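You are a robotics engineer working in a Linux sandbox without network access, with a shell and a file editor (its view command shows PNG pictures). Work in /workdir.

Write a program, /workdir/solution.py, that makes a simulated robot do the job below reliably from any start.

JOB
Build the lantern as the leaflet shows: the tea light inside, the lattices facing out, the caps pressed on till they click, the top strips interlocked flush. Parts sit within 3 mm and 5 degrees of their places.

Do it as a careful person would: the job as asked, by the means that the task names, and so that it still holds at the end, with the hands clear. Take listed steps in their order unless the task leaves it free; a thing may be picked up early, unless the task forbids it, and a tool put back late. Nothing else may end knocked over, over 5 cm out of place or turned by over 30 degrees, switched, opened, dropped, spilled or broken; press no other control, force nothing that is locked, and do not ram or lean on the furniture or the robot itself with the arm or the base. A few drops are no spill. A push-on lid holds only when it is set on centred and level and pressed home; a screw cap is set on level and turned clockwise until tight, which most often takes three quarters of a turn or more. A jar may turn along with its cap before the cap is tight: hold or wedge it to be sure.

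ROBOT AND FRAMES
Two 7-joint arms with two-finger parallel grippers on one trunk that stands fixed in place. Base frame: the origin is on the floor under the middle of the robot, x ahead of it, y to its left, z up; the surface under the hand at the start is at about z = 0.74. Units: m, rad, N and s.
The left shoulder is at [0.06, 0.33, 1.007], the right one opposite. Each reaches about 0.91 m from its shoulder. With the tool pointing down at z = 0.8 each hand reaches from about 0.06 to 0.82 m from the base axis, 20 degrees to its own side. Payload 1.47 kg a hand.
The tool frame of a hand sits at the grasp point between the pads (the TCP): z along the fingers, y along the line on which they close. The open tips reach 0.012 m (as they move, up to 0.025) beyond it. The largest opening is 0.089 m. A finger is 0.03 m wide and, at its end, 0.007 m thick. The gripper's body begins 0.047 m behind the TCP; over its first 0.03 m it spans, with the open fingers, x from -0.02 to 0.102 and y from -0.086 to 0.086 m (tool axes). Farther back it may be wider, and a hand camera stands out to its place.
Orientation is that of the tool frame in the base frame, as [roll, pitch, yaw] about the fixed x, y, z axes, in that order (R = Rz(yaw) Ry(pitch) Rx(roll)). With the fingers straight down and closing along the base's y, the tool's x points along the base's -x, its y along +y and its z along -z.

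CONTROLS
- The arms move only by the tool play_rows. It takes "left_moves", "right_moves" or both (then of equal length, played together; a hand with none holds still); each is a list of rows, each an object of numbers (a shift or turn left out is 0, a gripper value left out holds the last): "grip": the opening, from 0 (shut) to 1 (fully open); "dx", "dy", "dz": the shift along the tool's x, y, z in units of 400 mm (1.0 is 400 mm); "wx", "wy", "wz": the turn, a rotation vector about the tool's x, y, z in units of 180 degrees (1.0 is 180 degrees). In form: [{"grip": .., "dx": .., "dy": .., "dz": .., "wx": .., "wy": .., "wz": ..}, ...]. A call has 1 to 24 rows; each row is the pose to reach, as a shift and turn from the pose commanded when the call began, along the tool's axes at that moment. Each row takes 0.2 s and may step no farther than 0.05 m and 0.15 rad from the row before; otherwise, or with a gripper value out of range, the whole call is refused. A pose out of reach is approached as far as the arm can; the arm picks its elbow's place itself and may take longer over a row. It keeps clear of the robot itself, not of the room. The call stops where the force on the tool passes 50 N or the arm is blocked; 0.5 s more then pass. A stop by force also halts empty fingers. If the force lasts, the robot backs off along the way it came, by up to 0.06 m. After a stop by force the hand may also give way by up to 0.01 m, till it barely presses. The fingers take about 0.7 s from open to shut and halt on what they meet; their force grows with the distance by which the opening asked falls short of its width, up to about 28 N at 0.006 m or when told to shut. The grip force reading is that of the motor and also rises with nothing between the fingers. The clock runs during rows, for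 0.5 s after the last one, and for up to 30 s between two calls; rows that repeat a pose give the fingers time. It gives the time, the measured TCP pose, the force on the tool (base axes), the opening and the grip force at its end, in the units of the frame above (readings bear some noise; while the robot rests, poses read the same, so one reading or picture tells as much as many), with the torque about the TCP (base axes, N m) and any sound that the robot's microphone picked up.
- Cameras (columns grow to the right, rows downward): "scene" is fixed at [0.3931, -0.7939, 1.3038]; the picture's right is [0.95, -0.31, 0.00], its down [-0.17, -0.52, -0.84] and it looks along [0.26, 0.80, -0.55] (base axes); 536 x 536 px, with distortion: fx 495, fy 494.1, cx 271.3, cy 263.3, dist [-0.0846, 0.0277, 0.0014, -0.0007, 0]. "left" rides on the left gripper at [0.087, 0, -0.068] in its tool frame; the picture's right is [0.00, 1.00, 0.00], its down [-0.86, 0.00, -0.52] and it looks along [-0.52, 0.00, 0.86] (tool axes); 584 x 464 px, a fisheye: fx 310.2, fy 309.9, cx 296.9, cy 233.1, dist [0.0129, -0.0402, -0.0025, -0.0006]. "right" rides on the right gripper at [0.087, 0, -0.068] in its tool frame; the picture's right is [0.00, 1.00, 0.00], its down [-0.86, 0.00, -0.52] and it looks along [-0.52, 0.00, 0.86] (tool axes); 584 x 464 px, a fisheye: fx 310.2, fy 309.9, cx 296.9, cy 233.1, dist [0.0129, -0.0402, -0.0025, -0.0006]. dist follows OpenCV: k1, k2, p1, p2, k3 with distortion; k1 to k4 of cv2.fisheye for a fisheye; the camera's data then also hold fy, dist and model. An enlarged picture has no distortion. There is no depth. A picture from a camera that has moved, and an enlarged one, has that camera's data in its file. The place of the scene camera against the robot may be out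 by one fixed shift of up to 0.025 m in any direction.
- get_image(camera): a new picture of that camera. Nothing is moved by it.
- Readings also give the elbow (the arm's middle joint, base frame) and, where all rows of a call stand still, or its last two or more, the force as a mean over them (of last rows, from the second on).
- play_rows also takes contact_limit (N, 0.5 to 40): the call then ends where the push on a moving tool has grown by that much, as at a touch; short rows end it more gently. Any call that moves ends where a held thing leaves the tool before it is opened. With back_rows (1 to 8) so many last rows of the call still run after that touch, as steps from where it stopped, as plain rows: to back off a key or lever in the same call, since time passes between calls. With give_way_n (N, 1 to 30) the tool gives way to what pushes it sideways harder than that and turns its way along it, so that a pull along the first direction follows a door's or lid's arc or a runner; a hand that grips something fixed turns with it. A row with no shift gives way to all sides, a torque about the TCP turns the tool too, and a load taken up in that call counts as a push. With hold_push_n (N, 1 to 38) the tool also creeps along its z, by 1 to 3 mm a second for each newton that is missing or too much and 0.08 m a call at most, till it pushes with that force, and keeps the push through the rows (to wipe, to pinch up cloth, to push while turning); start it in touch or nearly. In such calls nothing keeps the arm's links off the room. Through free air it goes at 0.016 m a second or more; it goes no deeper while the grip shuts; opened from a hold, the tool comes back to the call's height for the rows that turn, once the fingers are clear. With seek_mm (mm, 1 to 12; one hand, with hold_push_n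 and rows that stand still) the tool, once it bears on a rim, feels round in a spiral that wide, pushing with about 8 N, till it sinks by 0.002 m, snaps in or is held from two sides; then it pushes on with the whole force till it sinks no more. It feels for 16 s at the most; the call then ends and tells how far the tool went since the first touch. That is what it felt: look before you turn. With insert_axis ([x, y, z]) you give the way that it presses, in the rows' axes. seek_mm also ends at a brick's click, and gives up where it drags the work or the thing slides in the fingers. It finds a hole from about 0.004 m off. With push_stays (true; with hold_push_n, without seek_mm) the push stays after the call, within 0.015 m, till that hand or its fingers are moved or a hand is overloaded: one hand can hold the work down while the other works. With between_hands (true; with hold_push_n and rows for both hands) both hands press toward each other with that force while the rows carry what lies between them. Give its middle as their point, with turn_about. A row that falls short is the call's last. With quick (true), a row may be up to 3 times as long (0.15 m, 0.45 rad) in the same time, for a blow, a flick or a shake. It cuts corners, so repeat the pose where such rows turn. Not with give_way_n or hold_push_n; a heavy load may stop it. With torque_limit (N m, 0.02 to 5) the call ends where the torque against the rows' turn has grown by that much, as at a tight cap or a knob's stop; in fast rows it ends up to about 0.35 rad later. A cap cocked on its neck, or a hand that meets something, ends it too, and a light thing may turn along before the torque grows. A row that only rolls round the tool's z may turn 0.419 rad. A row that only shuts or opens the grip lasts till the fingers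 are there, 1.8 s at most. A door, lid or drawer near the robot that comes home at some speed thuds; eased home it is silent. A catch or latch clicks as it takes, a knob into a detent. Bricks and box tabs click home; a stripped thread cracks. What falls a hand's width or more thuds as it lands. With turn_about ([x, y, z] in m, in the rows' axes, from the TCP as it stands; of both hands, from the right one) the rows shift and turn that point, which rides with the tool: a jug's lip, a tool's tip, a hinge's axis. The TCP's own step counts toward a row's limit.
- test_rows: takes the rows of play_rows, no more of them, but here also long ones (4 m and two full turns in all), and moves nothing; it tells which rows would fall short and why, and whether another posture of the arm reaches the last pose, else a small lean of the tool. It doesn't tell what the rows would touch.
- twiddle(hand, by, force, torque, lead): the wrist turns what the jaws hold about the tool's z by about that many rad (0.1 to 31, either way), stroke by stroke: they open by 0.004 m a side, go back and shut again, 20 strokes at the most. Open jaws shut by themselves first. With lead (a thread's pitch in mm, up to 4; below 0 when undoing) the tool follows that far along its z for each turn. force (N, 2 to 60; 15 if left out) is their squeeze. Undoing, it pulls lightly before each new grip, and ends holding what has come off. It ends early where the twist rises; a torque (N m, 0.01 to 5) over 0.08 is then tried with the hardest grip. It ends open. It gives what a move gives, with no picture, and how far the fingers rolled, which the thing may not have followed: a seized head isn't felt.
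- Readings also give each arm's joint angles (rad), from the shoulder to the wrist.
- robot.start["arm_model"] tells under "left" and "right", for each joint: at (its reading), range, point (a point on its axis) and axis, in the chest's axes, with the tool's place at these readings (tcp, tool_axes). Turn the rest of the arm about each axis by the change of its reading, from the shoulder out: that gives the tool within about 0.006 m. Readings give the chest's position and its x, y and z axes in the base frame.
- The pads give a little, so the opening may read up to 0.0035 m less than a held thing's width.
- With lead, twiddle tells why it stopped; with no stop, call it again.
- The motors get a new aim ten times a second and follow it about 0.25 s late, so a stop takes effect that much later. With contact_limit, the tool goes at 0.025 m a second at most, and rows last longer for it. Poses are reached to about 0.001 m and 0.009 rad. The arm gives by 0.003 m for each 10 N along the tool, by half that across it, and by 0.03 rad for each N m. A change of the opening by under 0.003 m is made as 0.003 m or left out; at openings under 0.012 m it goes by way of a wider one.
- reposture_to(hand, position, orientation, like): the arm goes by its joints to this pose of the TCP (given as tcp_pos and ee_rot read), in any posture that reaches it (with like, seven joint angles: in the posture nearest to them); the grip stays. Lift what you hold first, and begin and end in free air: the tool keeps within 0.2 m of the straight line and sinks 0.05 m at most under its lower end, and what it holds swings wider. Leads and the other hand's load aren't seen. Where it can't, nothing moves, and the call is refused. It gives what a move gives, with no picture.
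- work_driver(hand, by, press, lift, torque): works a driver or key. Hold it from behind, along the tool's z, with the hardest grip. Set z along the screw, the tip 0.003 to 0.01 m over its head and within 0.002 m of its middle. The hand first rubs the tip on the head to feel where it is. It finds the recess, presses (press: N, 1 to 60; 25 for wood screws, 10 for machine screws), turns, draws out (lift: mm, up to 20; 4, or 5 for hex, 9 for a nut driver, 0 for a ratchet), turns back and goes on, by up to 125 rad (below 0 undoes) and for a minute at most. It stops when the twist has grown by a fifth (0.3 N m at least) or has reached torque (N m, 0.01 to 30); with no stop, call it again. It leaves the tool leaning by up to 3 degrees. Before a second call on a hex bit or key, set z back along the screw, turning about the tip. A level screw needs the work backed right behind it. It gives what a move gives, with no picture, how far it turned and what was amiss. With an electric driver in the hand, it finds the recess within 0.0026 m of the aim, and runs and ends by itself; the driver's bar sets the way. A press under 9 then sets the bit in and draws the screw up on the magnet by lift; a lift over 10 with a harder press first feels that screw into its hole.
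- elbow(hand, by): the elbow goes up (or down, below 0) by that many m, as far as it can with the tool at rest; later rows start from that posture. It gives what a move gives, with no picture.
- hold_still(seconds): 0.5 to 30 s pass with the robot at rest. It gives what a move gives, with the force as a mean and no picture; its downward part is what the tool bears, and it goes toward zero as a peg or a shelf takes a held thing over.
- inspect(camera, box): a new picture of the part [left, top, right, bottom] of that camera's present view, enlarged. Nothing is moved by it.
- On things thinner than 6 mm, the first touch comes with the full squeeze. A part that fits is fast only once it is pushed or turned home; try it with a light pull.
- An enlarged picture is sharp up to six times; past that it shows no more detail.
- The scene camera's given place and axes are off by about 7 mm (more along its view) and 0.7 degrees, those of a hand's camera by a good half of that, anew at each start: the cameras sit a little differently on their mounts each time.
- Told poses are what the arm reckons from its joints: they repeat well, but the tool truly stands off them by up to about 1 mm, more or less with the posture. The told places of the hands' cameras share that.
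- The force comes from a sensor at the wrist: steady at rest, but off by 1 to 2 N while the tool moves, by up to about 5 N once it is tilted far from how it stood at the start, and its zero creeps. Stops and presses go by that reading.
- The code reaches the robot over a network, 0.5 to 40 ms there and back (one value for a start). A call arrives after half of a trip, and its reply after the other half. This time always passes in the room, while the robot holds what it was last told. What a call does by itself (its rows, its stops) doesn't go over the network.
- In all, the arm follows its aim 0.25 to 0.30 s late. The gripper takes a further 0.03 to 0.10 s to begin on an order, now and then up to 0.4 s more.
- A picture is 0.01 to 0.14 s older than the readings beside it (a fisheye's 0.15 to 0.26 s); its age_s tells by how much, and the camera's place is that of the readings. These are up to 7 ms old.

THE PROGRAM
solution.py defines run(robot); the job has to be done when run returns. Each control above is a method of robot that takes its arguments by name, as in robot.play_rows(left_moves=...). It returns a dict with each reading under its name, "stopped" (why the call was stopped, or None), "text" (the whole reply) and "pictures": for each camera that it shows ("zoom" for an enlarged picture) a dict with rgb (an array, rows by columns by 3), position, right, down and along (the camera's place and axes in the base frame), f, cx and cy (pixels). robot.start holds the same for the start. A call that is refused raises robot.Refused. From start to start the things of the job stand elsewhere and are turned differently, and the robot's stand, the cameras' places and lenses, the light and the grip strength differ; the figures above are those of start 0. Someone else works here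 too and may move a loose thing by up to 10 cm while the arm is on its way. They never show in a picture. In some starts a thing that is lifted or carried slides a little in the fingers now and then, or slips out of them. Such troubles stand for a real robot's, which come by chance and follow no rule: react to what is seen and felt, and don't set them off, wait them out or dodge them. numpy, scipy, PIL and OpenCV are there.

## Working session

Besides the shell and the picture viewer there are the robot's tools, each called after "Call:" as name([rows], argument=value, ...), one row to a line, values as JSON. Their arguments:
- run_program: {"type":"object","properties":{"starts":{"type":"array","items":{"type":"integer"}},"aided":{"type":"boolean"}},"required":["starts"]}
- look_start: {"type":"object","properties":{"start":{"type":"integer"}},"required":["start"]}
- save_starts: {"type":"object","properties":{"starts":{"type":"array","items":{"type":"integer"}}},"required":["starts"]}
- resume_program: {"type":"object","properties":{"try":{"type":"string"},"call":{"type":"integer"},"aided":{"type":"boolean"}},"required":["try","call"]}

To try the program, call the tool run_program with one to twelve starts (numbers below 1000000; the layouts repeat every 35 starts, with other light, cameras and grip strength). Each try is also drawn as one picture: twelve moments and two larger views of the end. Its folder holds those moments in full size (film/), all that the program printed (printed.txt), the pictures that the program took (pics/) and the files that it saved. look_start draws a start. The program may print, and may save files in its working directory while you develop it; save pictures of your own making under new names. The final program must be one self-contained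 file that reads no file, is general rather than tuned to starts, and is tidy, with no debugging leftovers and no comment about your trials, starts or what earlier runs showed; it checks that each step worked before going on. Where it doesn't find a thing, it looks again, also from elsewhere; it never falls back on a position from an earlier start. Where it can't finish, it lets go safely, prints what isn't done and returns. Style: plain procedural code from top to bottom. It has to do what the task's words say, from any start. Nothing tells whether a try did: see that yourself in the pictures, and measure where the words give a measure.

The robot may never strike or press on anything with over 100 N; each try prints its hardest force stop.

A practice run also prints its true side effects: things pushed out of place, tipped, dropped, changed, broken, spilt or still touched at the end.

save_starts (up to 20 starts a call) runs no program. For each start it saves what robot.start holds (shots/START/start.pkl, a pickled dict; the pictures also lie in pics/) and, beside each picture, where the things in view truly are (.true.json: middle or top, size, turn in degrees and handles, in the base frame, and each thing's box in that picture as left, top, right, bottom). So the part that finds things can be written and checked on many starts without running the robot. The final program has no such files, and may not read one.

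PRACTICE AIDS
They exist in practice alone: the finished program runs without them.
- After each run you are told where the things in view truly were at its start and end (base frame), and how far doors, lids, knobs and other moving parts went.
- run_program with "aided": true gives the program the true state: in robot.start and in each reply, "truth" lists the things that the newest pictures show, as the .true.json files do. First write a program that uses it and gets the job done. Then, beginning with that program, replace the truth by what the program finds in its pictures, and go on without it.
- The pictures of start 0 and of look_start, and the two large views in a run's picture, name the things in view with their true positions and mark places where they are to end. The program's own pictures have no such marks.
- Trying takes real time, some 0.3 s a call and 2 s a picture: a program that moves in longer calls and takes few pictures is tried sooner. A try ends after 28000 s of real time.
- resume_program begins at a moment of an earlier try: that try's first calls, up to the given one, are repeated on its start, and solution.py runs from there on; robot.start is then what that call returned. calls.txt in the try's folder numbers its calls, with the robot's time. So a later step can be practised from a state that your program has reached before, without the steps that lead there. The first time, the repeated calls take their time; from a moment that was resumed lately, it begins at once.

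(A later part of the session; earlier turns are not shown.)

View /workdir/tmp/v.png

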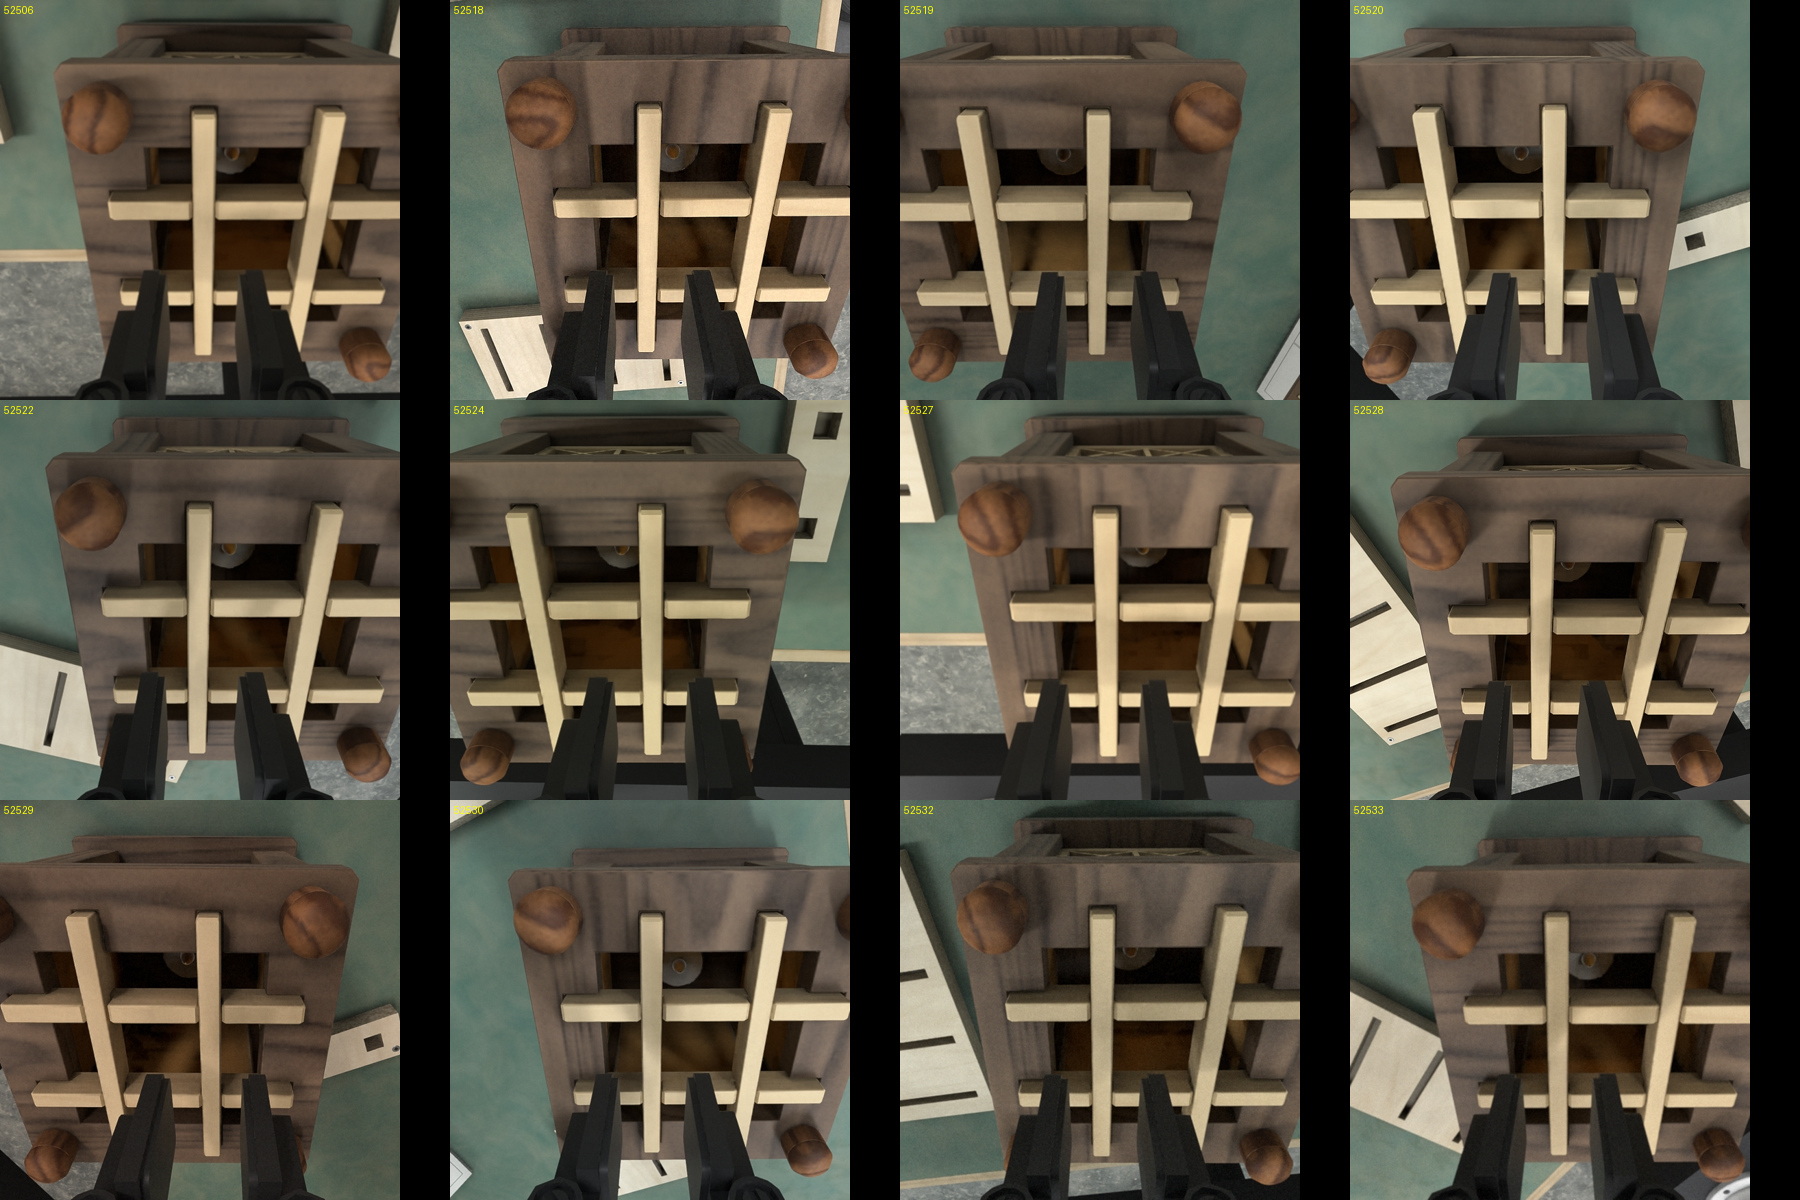

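View /workdir/tmp/m.png

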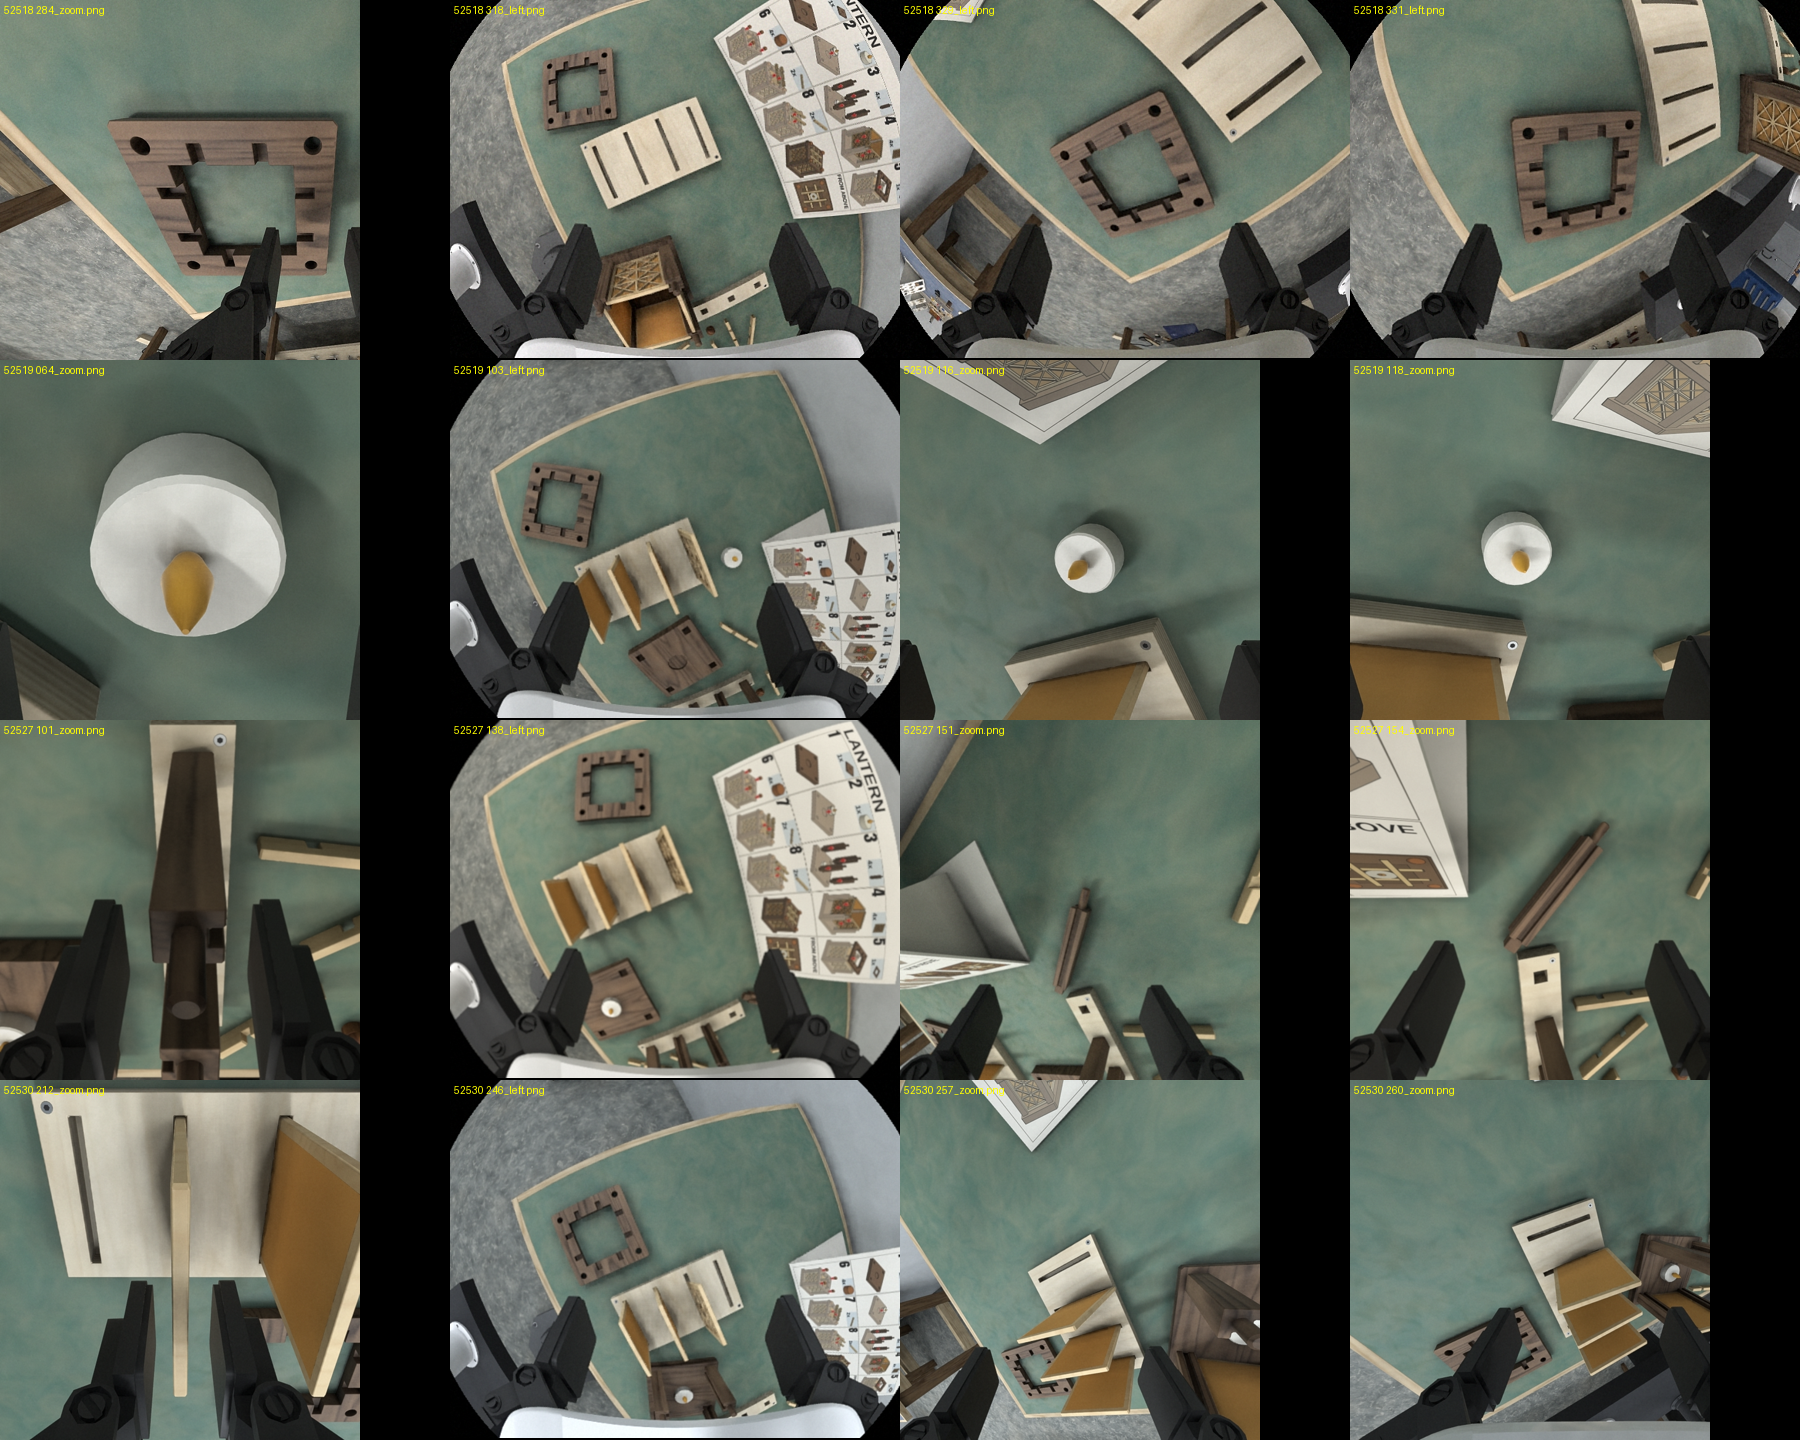

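Call:
run_program(starts=[87511,87534,87523,87526,87502,87505,87513,87516,87521,87525,87531,87504])

```text
start 87511: the program ran to its end; ended at 736 s after 411 calls; force stops 0; side effects: none; picture: runs/080_start87511/film.png
truly, at the start (base frame, m): 
truly, at the end (base frame, m): lantern base middle [0.469, 0.158, 0.751], turned 98.0 degrees; battery tea light middle [0.469, 0.158, 0.776], turned 20.0 degrees; grooved post middle [0.515, 0.221, 0.83], turned -172.0 degrees; lattice panel middle [0.523, 0.166, 0.824], turned 98.0 degrees; notched strip middle [0.49, 0.161, 0.901], turned -81.0 degrees; grooved post middle [0.422, 0.096, 0.83], turned 8.0 degrees; lattice panel middle [0.461, 0.213, 0.824], turned -172.0 degrees; notched strip middle [0.448, 0.155, 0.901], turned 99.0 degrees; grooved post middle [0.531, 0.112, 0.83], turned 98.0 degrees; lattice panel middle [0.477, 0.104, 0.824], turned 8.0 degrees; notched strip middle [0.466, 0.179, 0.901], turned -172.0 degrees; grooved post middle [0.406, 0.205, 0.83], turned -82.0 degrees; lattice panel middle [0.414, 0.15, 0.824], turned -82.0 degrees; notched strip middle [0.473, 0.138, 0.901], turned 8.0 degrees; lantern top frame middle [0.469, 0.158, 0.894], turned 98.0 degrees; cherry cap middle [0.422, 0.096, 0.911], turned 124.0 degrees
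The lantern is built.

start 87534: the program ran to its end; ended at 859 s after 489 calls; force stops 0; side effects: none; picture: runs/080_start87534/film.png
truly, at the start (base frame, m): 
truly, at the end (base frame, m): lantern base middle [0.582, 0.134, 0.751], turned -29.0 degrees; battery tea light middle [0.582, 0.133, 0.776], turned 50.0 degrees; grooved post middle [0.657, 0.155, 0.83], turned 151.0 degrees; lattice panel middle [0.63, 0.107, 0.824], turned 61.0 degrees; notched strip middle [0.593, 0.152, 0.901], turned 151.0 degrees; grooved post middle [0.507, 0.112, 0.83], turned -29.0 degrees; lattice panel middle [0.609, 0.182, 0.824], turned 151.0 degrees; notched strip middle [0.573, 0.116, 0.901], turned 151.0 degrees; grooved post middle [0.604, 0.059, 0.83], turned 61.0 degrees; lattice panel middle [0.556, 0.085, 0.824], turned -29.0 degrees; notched strip middle [0.564, 0.144, 0.901], turned -119.0 degrees; grooved post middle [0.561, 0.208, 0.83], turned -119.0 degrees; lattice panel middle [0.534, 0.16, 0.824], turned -119.0 degrees; notched strip middle [0.601, 0.124, 0.901], turned 61.0 degrees; lantern top frame middle [0.583, 0.134, 0.894], turned -119.0 degrees; cherry cap middle [0.561, 0.208, 0.911], turned 125.0 degrees
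The lantern is built.

start 87523: the program ran to its end; ended at 855 s after 488 calls; force stops 0; side effects: none; picture: runs/080_start87523/film.png
truly, at the start (base frame, m): lantern base middle [0.759, 0.208, 0.751], turned 103.0 degrees; battery tea light middle [0.483, 0.218, 0.76], turned 150.0 degrees; grooved post middle [0.57, 0.08, 0.826], turned -180.0 degrees; lattice panel middle [0.58, 0.43, 0.806], turned -90.0 degrees; notched strip middle [0.6, -0.22, 0.748], turned -171.0 degrees; grooved post middle [0.635, 0.08, 0.826], turned 90.0 degrees; lattice panel middle [0.64, 0.43, 0.806], turned -90.0 degrees; notched strip middle [0.561, 0.292, 0.748], turned 151.0 degrees; grooved post middle [0.7, 0.08, 0.826], turned 90.0 degrees; lattice panel middle [0.7, 0.43, 0.806], turned -90.0 degrees; notched strip middle [0.662, -0.044, 0.748], turned -61.0 degrees; grooved post middle [0.765, 0.08, 0.826], turned -180.0 degrees; lattice panel middle [0.76, 0.43, 0.806], turned -90.0 degrees; notched strip middle [0.736, -0.064, 0.748], turned -99.0 degrees; lantern top frame middle [0.726, 0.606, 0.747], turned 5.0 degrees; cherry cap middle [0.573, 0.213, 0.749], turned -176.0 degrees
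truly, at the end (base frame, m): lantern base middle [0.621, 0.243, 0.751], turned 113.0 degrees; battery tea light middle [0.621, 0.244, 0.776], turned 142.0 degrees; grooved post middle [0.55, 0.273, 0.83], turned -67.0 degrees; lattice panel middle [0.643, 0.193, 0.824], turned 23.0 degrees; notched strip middle [0.641, 0.252, 0.901], turned 112.0 degrees; grooved post middle [0.651, 0.315, 0.83], turned -157.0 degrees; lattice panel middle [0.673, 0.265, 0.824], turned 113.0 degrees; notched strip middle [0.602, 0.236, 0.901], turned 113.0 degrees; grooved post middle [0.592, 0.171, 0.83], turned 23.0 degrees; lattice panel middle [0.571, 0.222, 0.824], turned -67.0 degrees; notched strip middle [0.614, 0.263, 0.901], turned 23.0 degrees; grooved post middle [0.693, 0.214, 0.83], turned 112.0 degrees; lattice panel middle [0.601, 0.295, 0.824], turned -157.0 degrees; notched strip middle [0.63, 0.224, 0.901], turned -157.0 degrees; lantern top frame middle [0.621, 0.244, 0.894], turned -67.0 degrees; cherry cap middle [0.55, 0.273, 0.911], turned 85.0 degrees
The lantern is built.

start 87526: the program ran to its end; ended at 921 s after 501 calls; force stops 0; side effects: none; picture: runs/080_start87526/film.png
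truly, at the start (base frame, m): 
truly, at the end (base frame, m): lantern base middle [0.624, 0.25, 0.751], turned -81.0 degrees; battery tea light middle [0.624, 0.25, 0.776], turned -167.0 degrees; grooved post middle [0.561, 0.296, 0.83], turned -81.0 degrees; lattice panel middle [0.679, 0.259, 0.824], turned 99.0 degrees; notched strip middle [0.645, 0.253, 0.901], turned 99.0 degrees; grooved post middle [0.687, 0.204, 0.83], turned 98.0 degrees; lattice panel middle [0.633, 0.196, 0.824], turned 9.0 degrees; notched strip middle [0.604, 0.247, 0.901], turned -81.0 degrees; grooved post middle [0.578, 0.188, 0.83], turned 9.0 degrees; lattice panel middle [0.616, 0.305, 0.824], turned -171.0 degrees; notched strip middle [0.628, 0.23, 0.901], turned 9.0 degrees; grooved post middle [0.67, 0.313, 0.83], turned -171.0 degrees; lattice panel middle [0.569, 0.242, 0.824], turned -81.0 degrees; notched strip middle [0.621, 0.271, 0.901], turned 9.0 degrees; lantern top frame middle [0.625, 0.25, 0.894], turned -171.0 degrees; cherry cap middle [0.67, 0.313, 0.911], turned -76.0 degrees
Trouble: the cap is not where it was
The lantern is built.

start 87502: the program ran to its end; ended at 1232 s after 602 calls; force stops 0; side effects: none; picture: runs/080_start87502/film.png
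truly, at the start (base frame, m): 
truly, at the end (base frame, m): lantern base middle [0.459, 0.177, 0.751], turned -88.0 degrees; battery tea light middle [0.46, 0.177, 0.776], turned -78.0 degrees; grooved post middle [0.403, 0.23, 0.83], turned -88.0 degrees; lattice panel middle [0.514, 0.178, 0.824], turned 92.0 degrees; notched strip middle [0.46, 0.156, 0.901], turned -178.0 degrees; grooved post middle [0.513, 0.234, 0.83], turned -178.0 degrees; lattice panel middle [0.458, 0.232, 0.824], turned -178.0 degrees; notched strip middle [0.459, 0.198, 0.901], turned -178.0 degrees; grooved post middle [0.406, 0.12, 0.83], turned 2.0 degrees; lattice panel middle [0.462, 0.122, 0.824], turned 2.0 degrees; notched strip middle [0.439, 0.176, 0.901], turned -88.0 degrees; grooved post middle [0.516, 0.123, 0.83], turned 92.0 degrees; lattice panel middle [0.404, 0.175, 0.824], turned -89.0 degrees; notched strip middle [0.481, 0.177, 0.901], turned 92.0 degrees; lantern top frame middle [0.46, 0.177, 0.894], turned -88.0 degrees; cherry cap middle [0.406, 0.12, 0.911], turned -29.0 degrees
Trouble: the cap is not where it was
Trouble: the upper strip is not in the fingers
The lantern is built.

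start 87505: the program ran to its end; ended at 809 s after 451 calls; force stops 0; side effects: none; picture: runs/080_start87505/film.png
truly, at the start (base frame, m): 
truly, at the end (base frame, m): lantern base middle [0.553, 0.068, 0.751], turned -105.0 degrees; battery tea light middle [0.552, 0.068, 0.776], turned -159.0 degrees; grooved post middle [0.62, 0.107, 0.83], turned 165.0 degrees; lattice panel middle [0.606, 0.054, 0.824], turned 75.0 degrees; notched strip middle [0.533, 0.074, 0.901], turned 75.0 degrees; grooved post middle [0.592, 0.001, 0.83], turned 75.0 degrees; lattice panel middle [0.567, 0.121, 0.824], turned 165.0 degrees; notched strip middle [0.574, 0.063, 0.901], turned 75.0 degrees; grooved post middle [0.486, 0.029, 0.83], turned -15.0 degrees; lattice panel middle [0.539, 0.015, 0.824], turned -15.0 degrees; notched strip middle [0.559, 0.089, 0.901], turned 165.0 degrees; grooved post middle [0.514, 0.136, 0.83], turned -105.0 degrees; lattice panel middle [0.5, 0.082, 0.824], turned -105.0 degrees; notched strip middle [0.548, 0.048, 0.901], turned 165.0 degrees; lantern top frame middle [0.553, 0.068, 0.894], turned 165.0 degrees; cherry cap middle [0.592, 0.001, 0.911], turned -116.0 degrees
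The lantern is built.

start 87513: the program ran to its end; ended at 793 s after 452 calls; force stops 0; side effects: none; picture: runs/080_start87513/film.png
truly, at the start (base frame, m): 
truly, at the end (base frame, m): lantern base middle [0.501, 0.133, 0.751], turned -50.0 degrees; battery tea light middle [0.501, 0.133, 0.776], turned 110.0 degrees; grooved post middle [0.508, 0.211, 0.83], turned -140.0 degrees; lattice panel middle [0.543, 0.169, 0.824], turned 130.0 degrees; notched strip middle [0.485, 0.12, 0.901], turned -50.0 degrees; grooved post middle [0.494, 0.056, 0.83], turned 40.0 degrees; lattice panel middle [0.466, 0.176, 0.824], turned -140.0 degrees; notched strip middle [0.518, 0.147, 0.901], turned -50.0 degrees; grooved post middle [0.578, 0.126, 0.83], turned 130.0 degrees; lattice panel middle [0.536, 0.091, 0.824], turned 40.0 degrees; notched strip middle [0.515, 0.117, 0.901], turned 40.0 degrees; grooved post middle [0.423, 0.14, 0.83], turned -50.0 degrees; lattice panel middle [0.459, 0.097, 0.824], turned -50.0 degrees; notched strip middle [0.488, 0.149, 0.901], turned -140.0 degrees; lantern top frame middle [0.501, 0.133, 0.894], turned -50.0 degrees; cherry cap middle [0.423, 0.14, 0.911], turned -77.0 degrees
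The lantern is built.

start 87516: the program ran to its end; ended at 897 s after 478 calls; force stops 0; side effects: none; picture: runs/080_start87516/film.png
truly, at the start (base frame, m): 
truly, at the end (base frame, m): lantern base middle [0.504, 0.15, 0.751], turned -91.0 degrees; battery tea light middle [0.504, 0.151, 0.776], turned -33.0 degrees; grooved post middle [0.45, 0.206, 0.83], turned -91.0 degrees; lattice panel middle [0.505, 0.206, 0.824], turned 179.0 degrees; notched strip middle [0.504, 0.129, 0.901], turned 179.0 degrees; grooved post middle [0.56, 0.205, 0.83], turned 179.0 degrees; lattice panel middle [0.503, 0.096, 0.824], turned -1.0 degrees; notched strip middle [0.505, 0.171, 0.901], turned -1.0 degrees; grooved post middle [0.448, 0.096, 0.83], turned -1.0 degrees; lattice panel middle [0.449, 0.151, 0.824], turned -91.0 degrees; notched strip middle [0.526, 0.15, 0.901], turned -91.0 degrees; grooved post middle [0.558, 0.094, 0.83], turned 89.0 degrees; lattice panel middle [0.559, 0.149, 0.824], turned 89.0 degrees; notched strip middle [0.483, 0.151, 0.901], turned -91.0 degrees; lantern top frame middle [0.504, 0.15, 0.894], turned -1.0 degrees; cherry cap middle [0.45, 0.206, 0.911], turned 31.0 degrees
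Trouble: the right hand does not get there
The lantern is built.

start 87521: the program ran to its end; ended at 825 s after 461 calls; force stops 0; side effects: none; picture: runs/080_start87521/film.png
truly, at the start (base frame, m): 
truly, at the end (base frame, m): lantern base middle [0.544, 0.033, 0.751], turned 116.0 degrees; battery tea light middle [0.544, 0.034, 0.776], turned -152.0 degrees; grooved post middle [0.569, 0.107, 0.83], turned -154.0 degrees; lattice panel middle [0.593, 0.057, 0.824], turned 116.0 degrees; notched strip middle [0.563, 0.042, 0.901], turned -64.0 degrees; grooved post middle [0.618, 0.008, 0.83], turned 117.0 degrees; lattice panel middle [0.568, -0.016, 0.824], turned 26.0 degrees; notched strip middle [0.525, 0.024, 0.901], turned -64.0 degrees; grooved post middle [0.519, -0.04, 0.83], turned 25.0 degrees; lattice panel middle [0.495, 0.009, 0.824], turned -64.0 degrees; notched strip middle [0.535, 0.052, 0.901], turned -154.0 degrees; grooved post middle [0.47, 0.058, 0.83], turned -64.0 degrees; lattice panel middle [0.52, 0.083, 0.824], turned -154.0 degrees; notched strip middle [0.553, 0.014, 0.901], turned 26.0 degrees; lantern top frame middle [0.544, 0.033, 0.894], turned 116.0 degrees; cherry cap middle [0.47, 0.058, 0.911], turned 106.0 degrees
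The lantern is built.

start 87525: the program ran to its end; ended at 1013 s after 525 calls; force stops 0; side effects: none; picture: runs/080_start87525/film.png
truly, at the start (base frame, m): 
truly, at the end (base frame, m): lantern base middle [0.552, 0.077, 0.751], turned -180.0 degrees; battery tea light middle [0.552, 0.078, 0.776], turned 26.0 degrees; grooved post middle [0.607, 0.132, 0.83], turned -180.0 degrees; lattice panel middle [0.607, 0.077, 0.824], turned 90.0 degrees; notched strip middle [0.532, 0.077, 0.901], turned -90.0 degrees; grooved post middle [0.498, 0.022, 0.83], turned 0.0 degrees; lattice panel middle [0.553, 0.022, 0.824], turned 1.0 degrees; notched strip middle [0.574, 0.077, 0.901], turned -90.0 degrees; grooved post middle [0.608, 0.022, 0.83], turned 91.0 degrees; lattice panel middle [0.497, 0.076, 0.824], turned -90.0 degrees; notched strip middle [0.552, 0.098, 0.901], turned -180.0 degrees; grooved post middle [0.497, 0.132, 0.83], turned -90.0 degrees; lattice panel middle [0.553, 0.132, 0.824], turned -179.0 degrees; notched strip middle [0.553, 0.056, 0.901], turned -180.0 degrees; lantern top frame middle [0.553, 0.077, 0.894], turned -180.0 degrees; cherry cap middle [0.498, 0.022, 0.911], turned -18.0 degrees
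Trouble: the light is not where it was
The lantern is built.

start 87531: the program ran to its end; ended at 964 s after 512 calls; force stops 0; side effects: none; picture: runs/080_start87531/film.png
truly, at the start (base frame, m): 
truly, at the end (base frame, m): lantern base middle [0.558, 0.071, 0.751], turned 98.0 degrees; battery tea light middle [0.558, 0.07, 0.776], turned 112.0 degrees; grooved post middle [0.606, 0.132, 0.83], turned -172.0 degrees; lattice panel middle [0.613, 0.078, 0.824], turned 98.0 degrees; notched strip middle [0.538, 0.068, 0.901], turned -82.0 degrees; grooved post middle [0.621, 0.023, 0.83], turned 98.0 degrees; lattice panel middle [0.566, 0.016, 0.824], turned 8.0 degrees; notched strip middle [0.58, 0.074, 0.901], turned -82.0 degrees; grooved post middle [0.511, 0.008, 0.83], turned 8.0 degrees; lattice panel middle [0.551, 0.125, 0.824], turned -172.0 degrees; notched strip middle [0.556, 0.092, 0.901], turned 7.0 degrees; grooved post middle [0.497, 0.118, 0.83], turned -82.0 degrees; lattice panel middle [0.504, 0.063, 0.824], turned -82.0 degrees; notched strip middle [0.561, 0.05, 0.901], turned -172.0 degrees; lantern top frame middle [0.559, 0.071, 0.894], turned -82.0 degrees; cherry cap middle [0.606, 0.132, 0.911], turned -103.0 degrees
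Trouble: the frame is not in the fingers
The lantern is built.

start 87504: the program ran to its end; ended at 953 s after 523 calls; force stops 0; side effects: none; picture: runs/080_start87504/film.png
truly, at the start (base frame, m): 
truly, at the end (base frame, m): lantern base middle [0.527, 0.118, 0.751], turned 66.0 degrees; battery tea light middle [0.527, 0.118, 0.776], turned 129.0 degrees; grooved post middle [0.455, 0.089, 0.83], turned -24.0 degrees; lattice panel middle [0.577, 0.095, 0.824], turned 66.0 degrees; notched strip middle [0.536, 0.137, 0.901], turned -23.0 degrees; grooved post middle [0.599, 0.146, 0.83], turned 156.0 degrees; lattice panel middle [0.549, 0.168, 0.824], turned 156.0 degrees; notched strip middle [0.519, 0.098, 0.901], turned -24.0 degrees; grooved post middle [0.555, 0.045, 0.83], turned 66.0 degrees; lattice panel middle [0.476, 0.14, 0.824], turned -114.0 degrees; notched strip middle [0.508, 0.126, 0.901], turned -113.0 degrees; grooved post middle [0.499, 0.19, 0.83], turned -113.0 degrees; lattice panel middle [0.505, 0.067, 0.824], turned -24.0 degrees; notched strip middle [0.547, 0.109, 0.901], turned -114.0 degrees; lantern top frame middle [0.527, 0.118, 0.894], turned 156.0 degrees; cherry cap middle [0.555, 0.045, 0.911], turned -163.0 degrees
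Trouble: the cap is not where it was
The lantern is built.
```

```bash
cd /workdir && cmp solution.py runs/080_start87504/solution.py && echo same && head -24 solution.py && grep -nE "\bopen\(|pickle|truth|trace|TODO|debug" solution.py; grep -nE "#.*(start [0-9]|trial|earlier run)" solution.py; grep -h Trouble runs/079_*/printed.txt runs/080_*/printed.txt | sort | uniq -c
```

```text
same
import functools
import itertools

import cv2
import numpy as np
from scipy import ndimage, sparse
from scipy.sparse import csgraph
from scipy.spatial.transform import Rotation

MM = 0.001
DEG = np.pi / 180
UP = np.array([0.0, 0.0, 1.0])


# ---------------------------------------------------------------- poses (4 x 4 matrices)

def pose(position=(0, 0, 0), rotation=None):
    T = np.eye(4)
    T[:3, 3] = position
    if rotation is not None:
        T[:3, :3] = rotation
    return T


      3 Trouble: the cap is not where it was
      2 Trouble: the frame is not in the fingers
      1 Trouble: the light is not in the fingers
      2 Trouble: the light is not where it was
      1 Trouble: the panel is not in the fingers
      1 Trouble: the post is not in the fingers
      1 Trouble: the right hand does not get there
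      1 Trouble: the upper strip is not in the fingers
```

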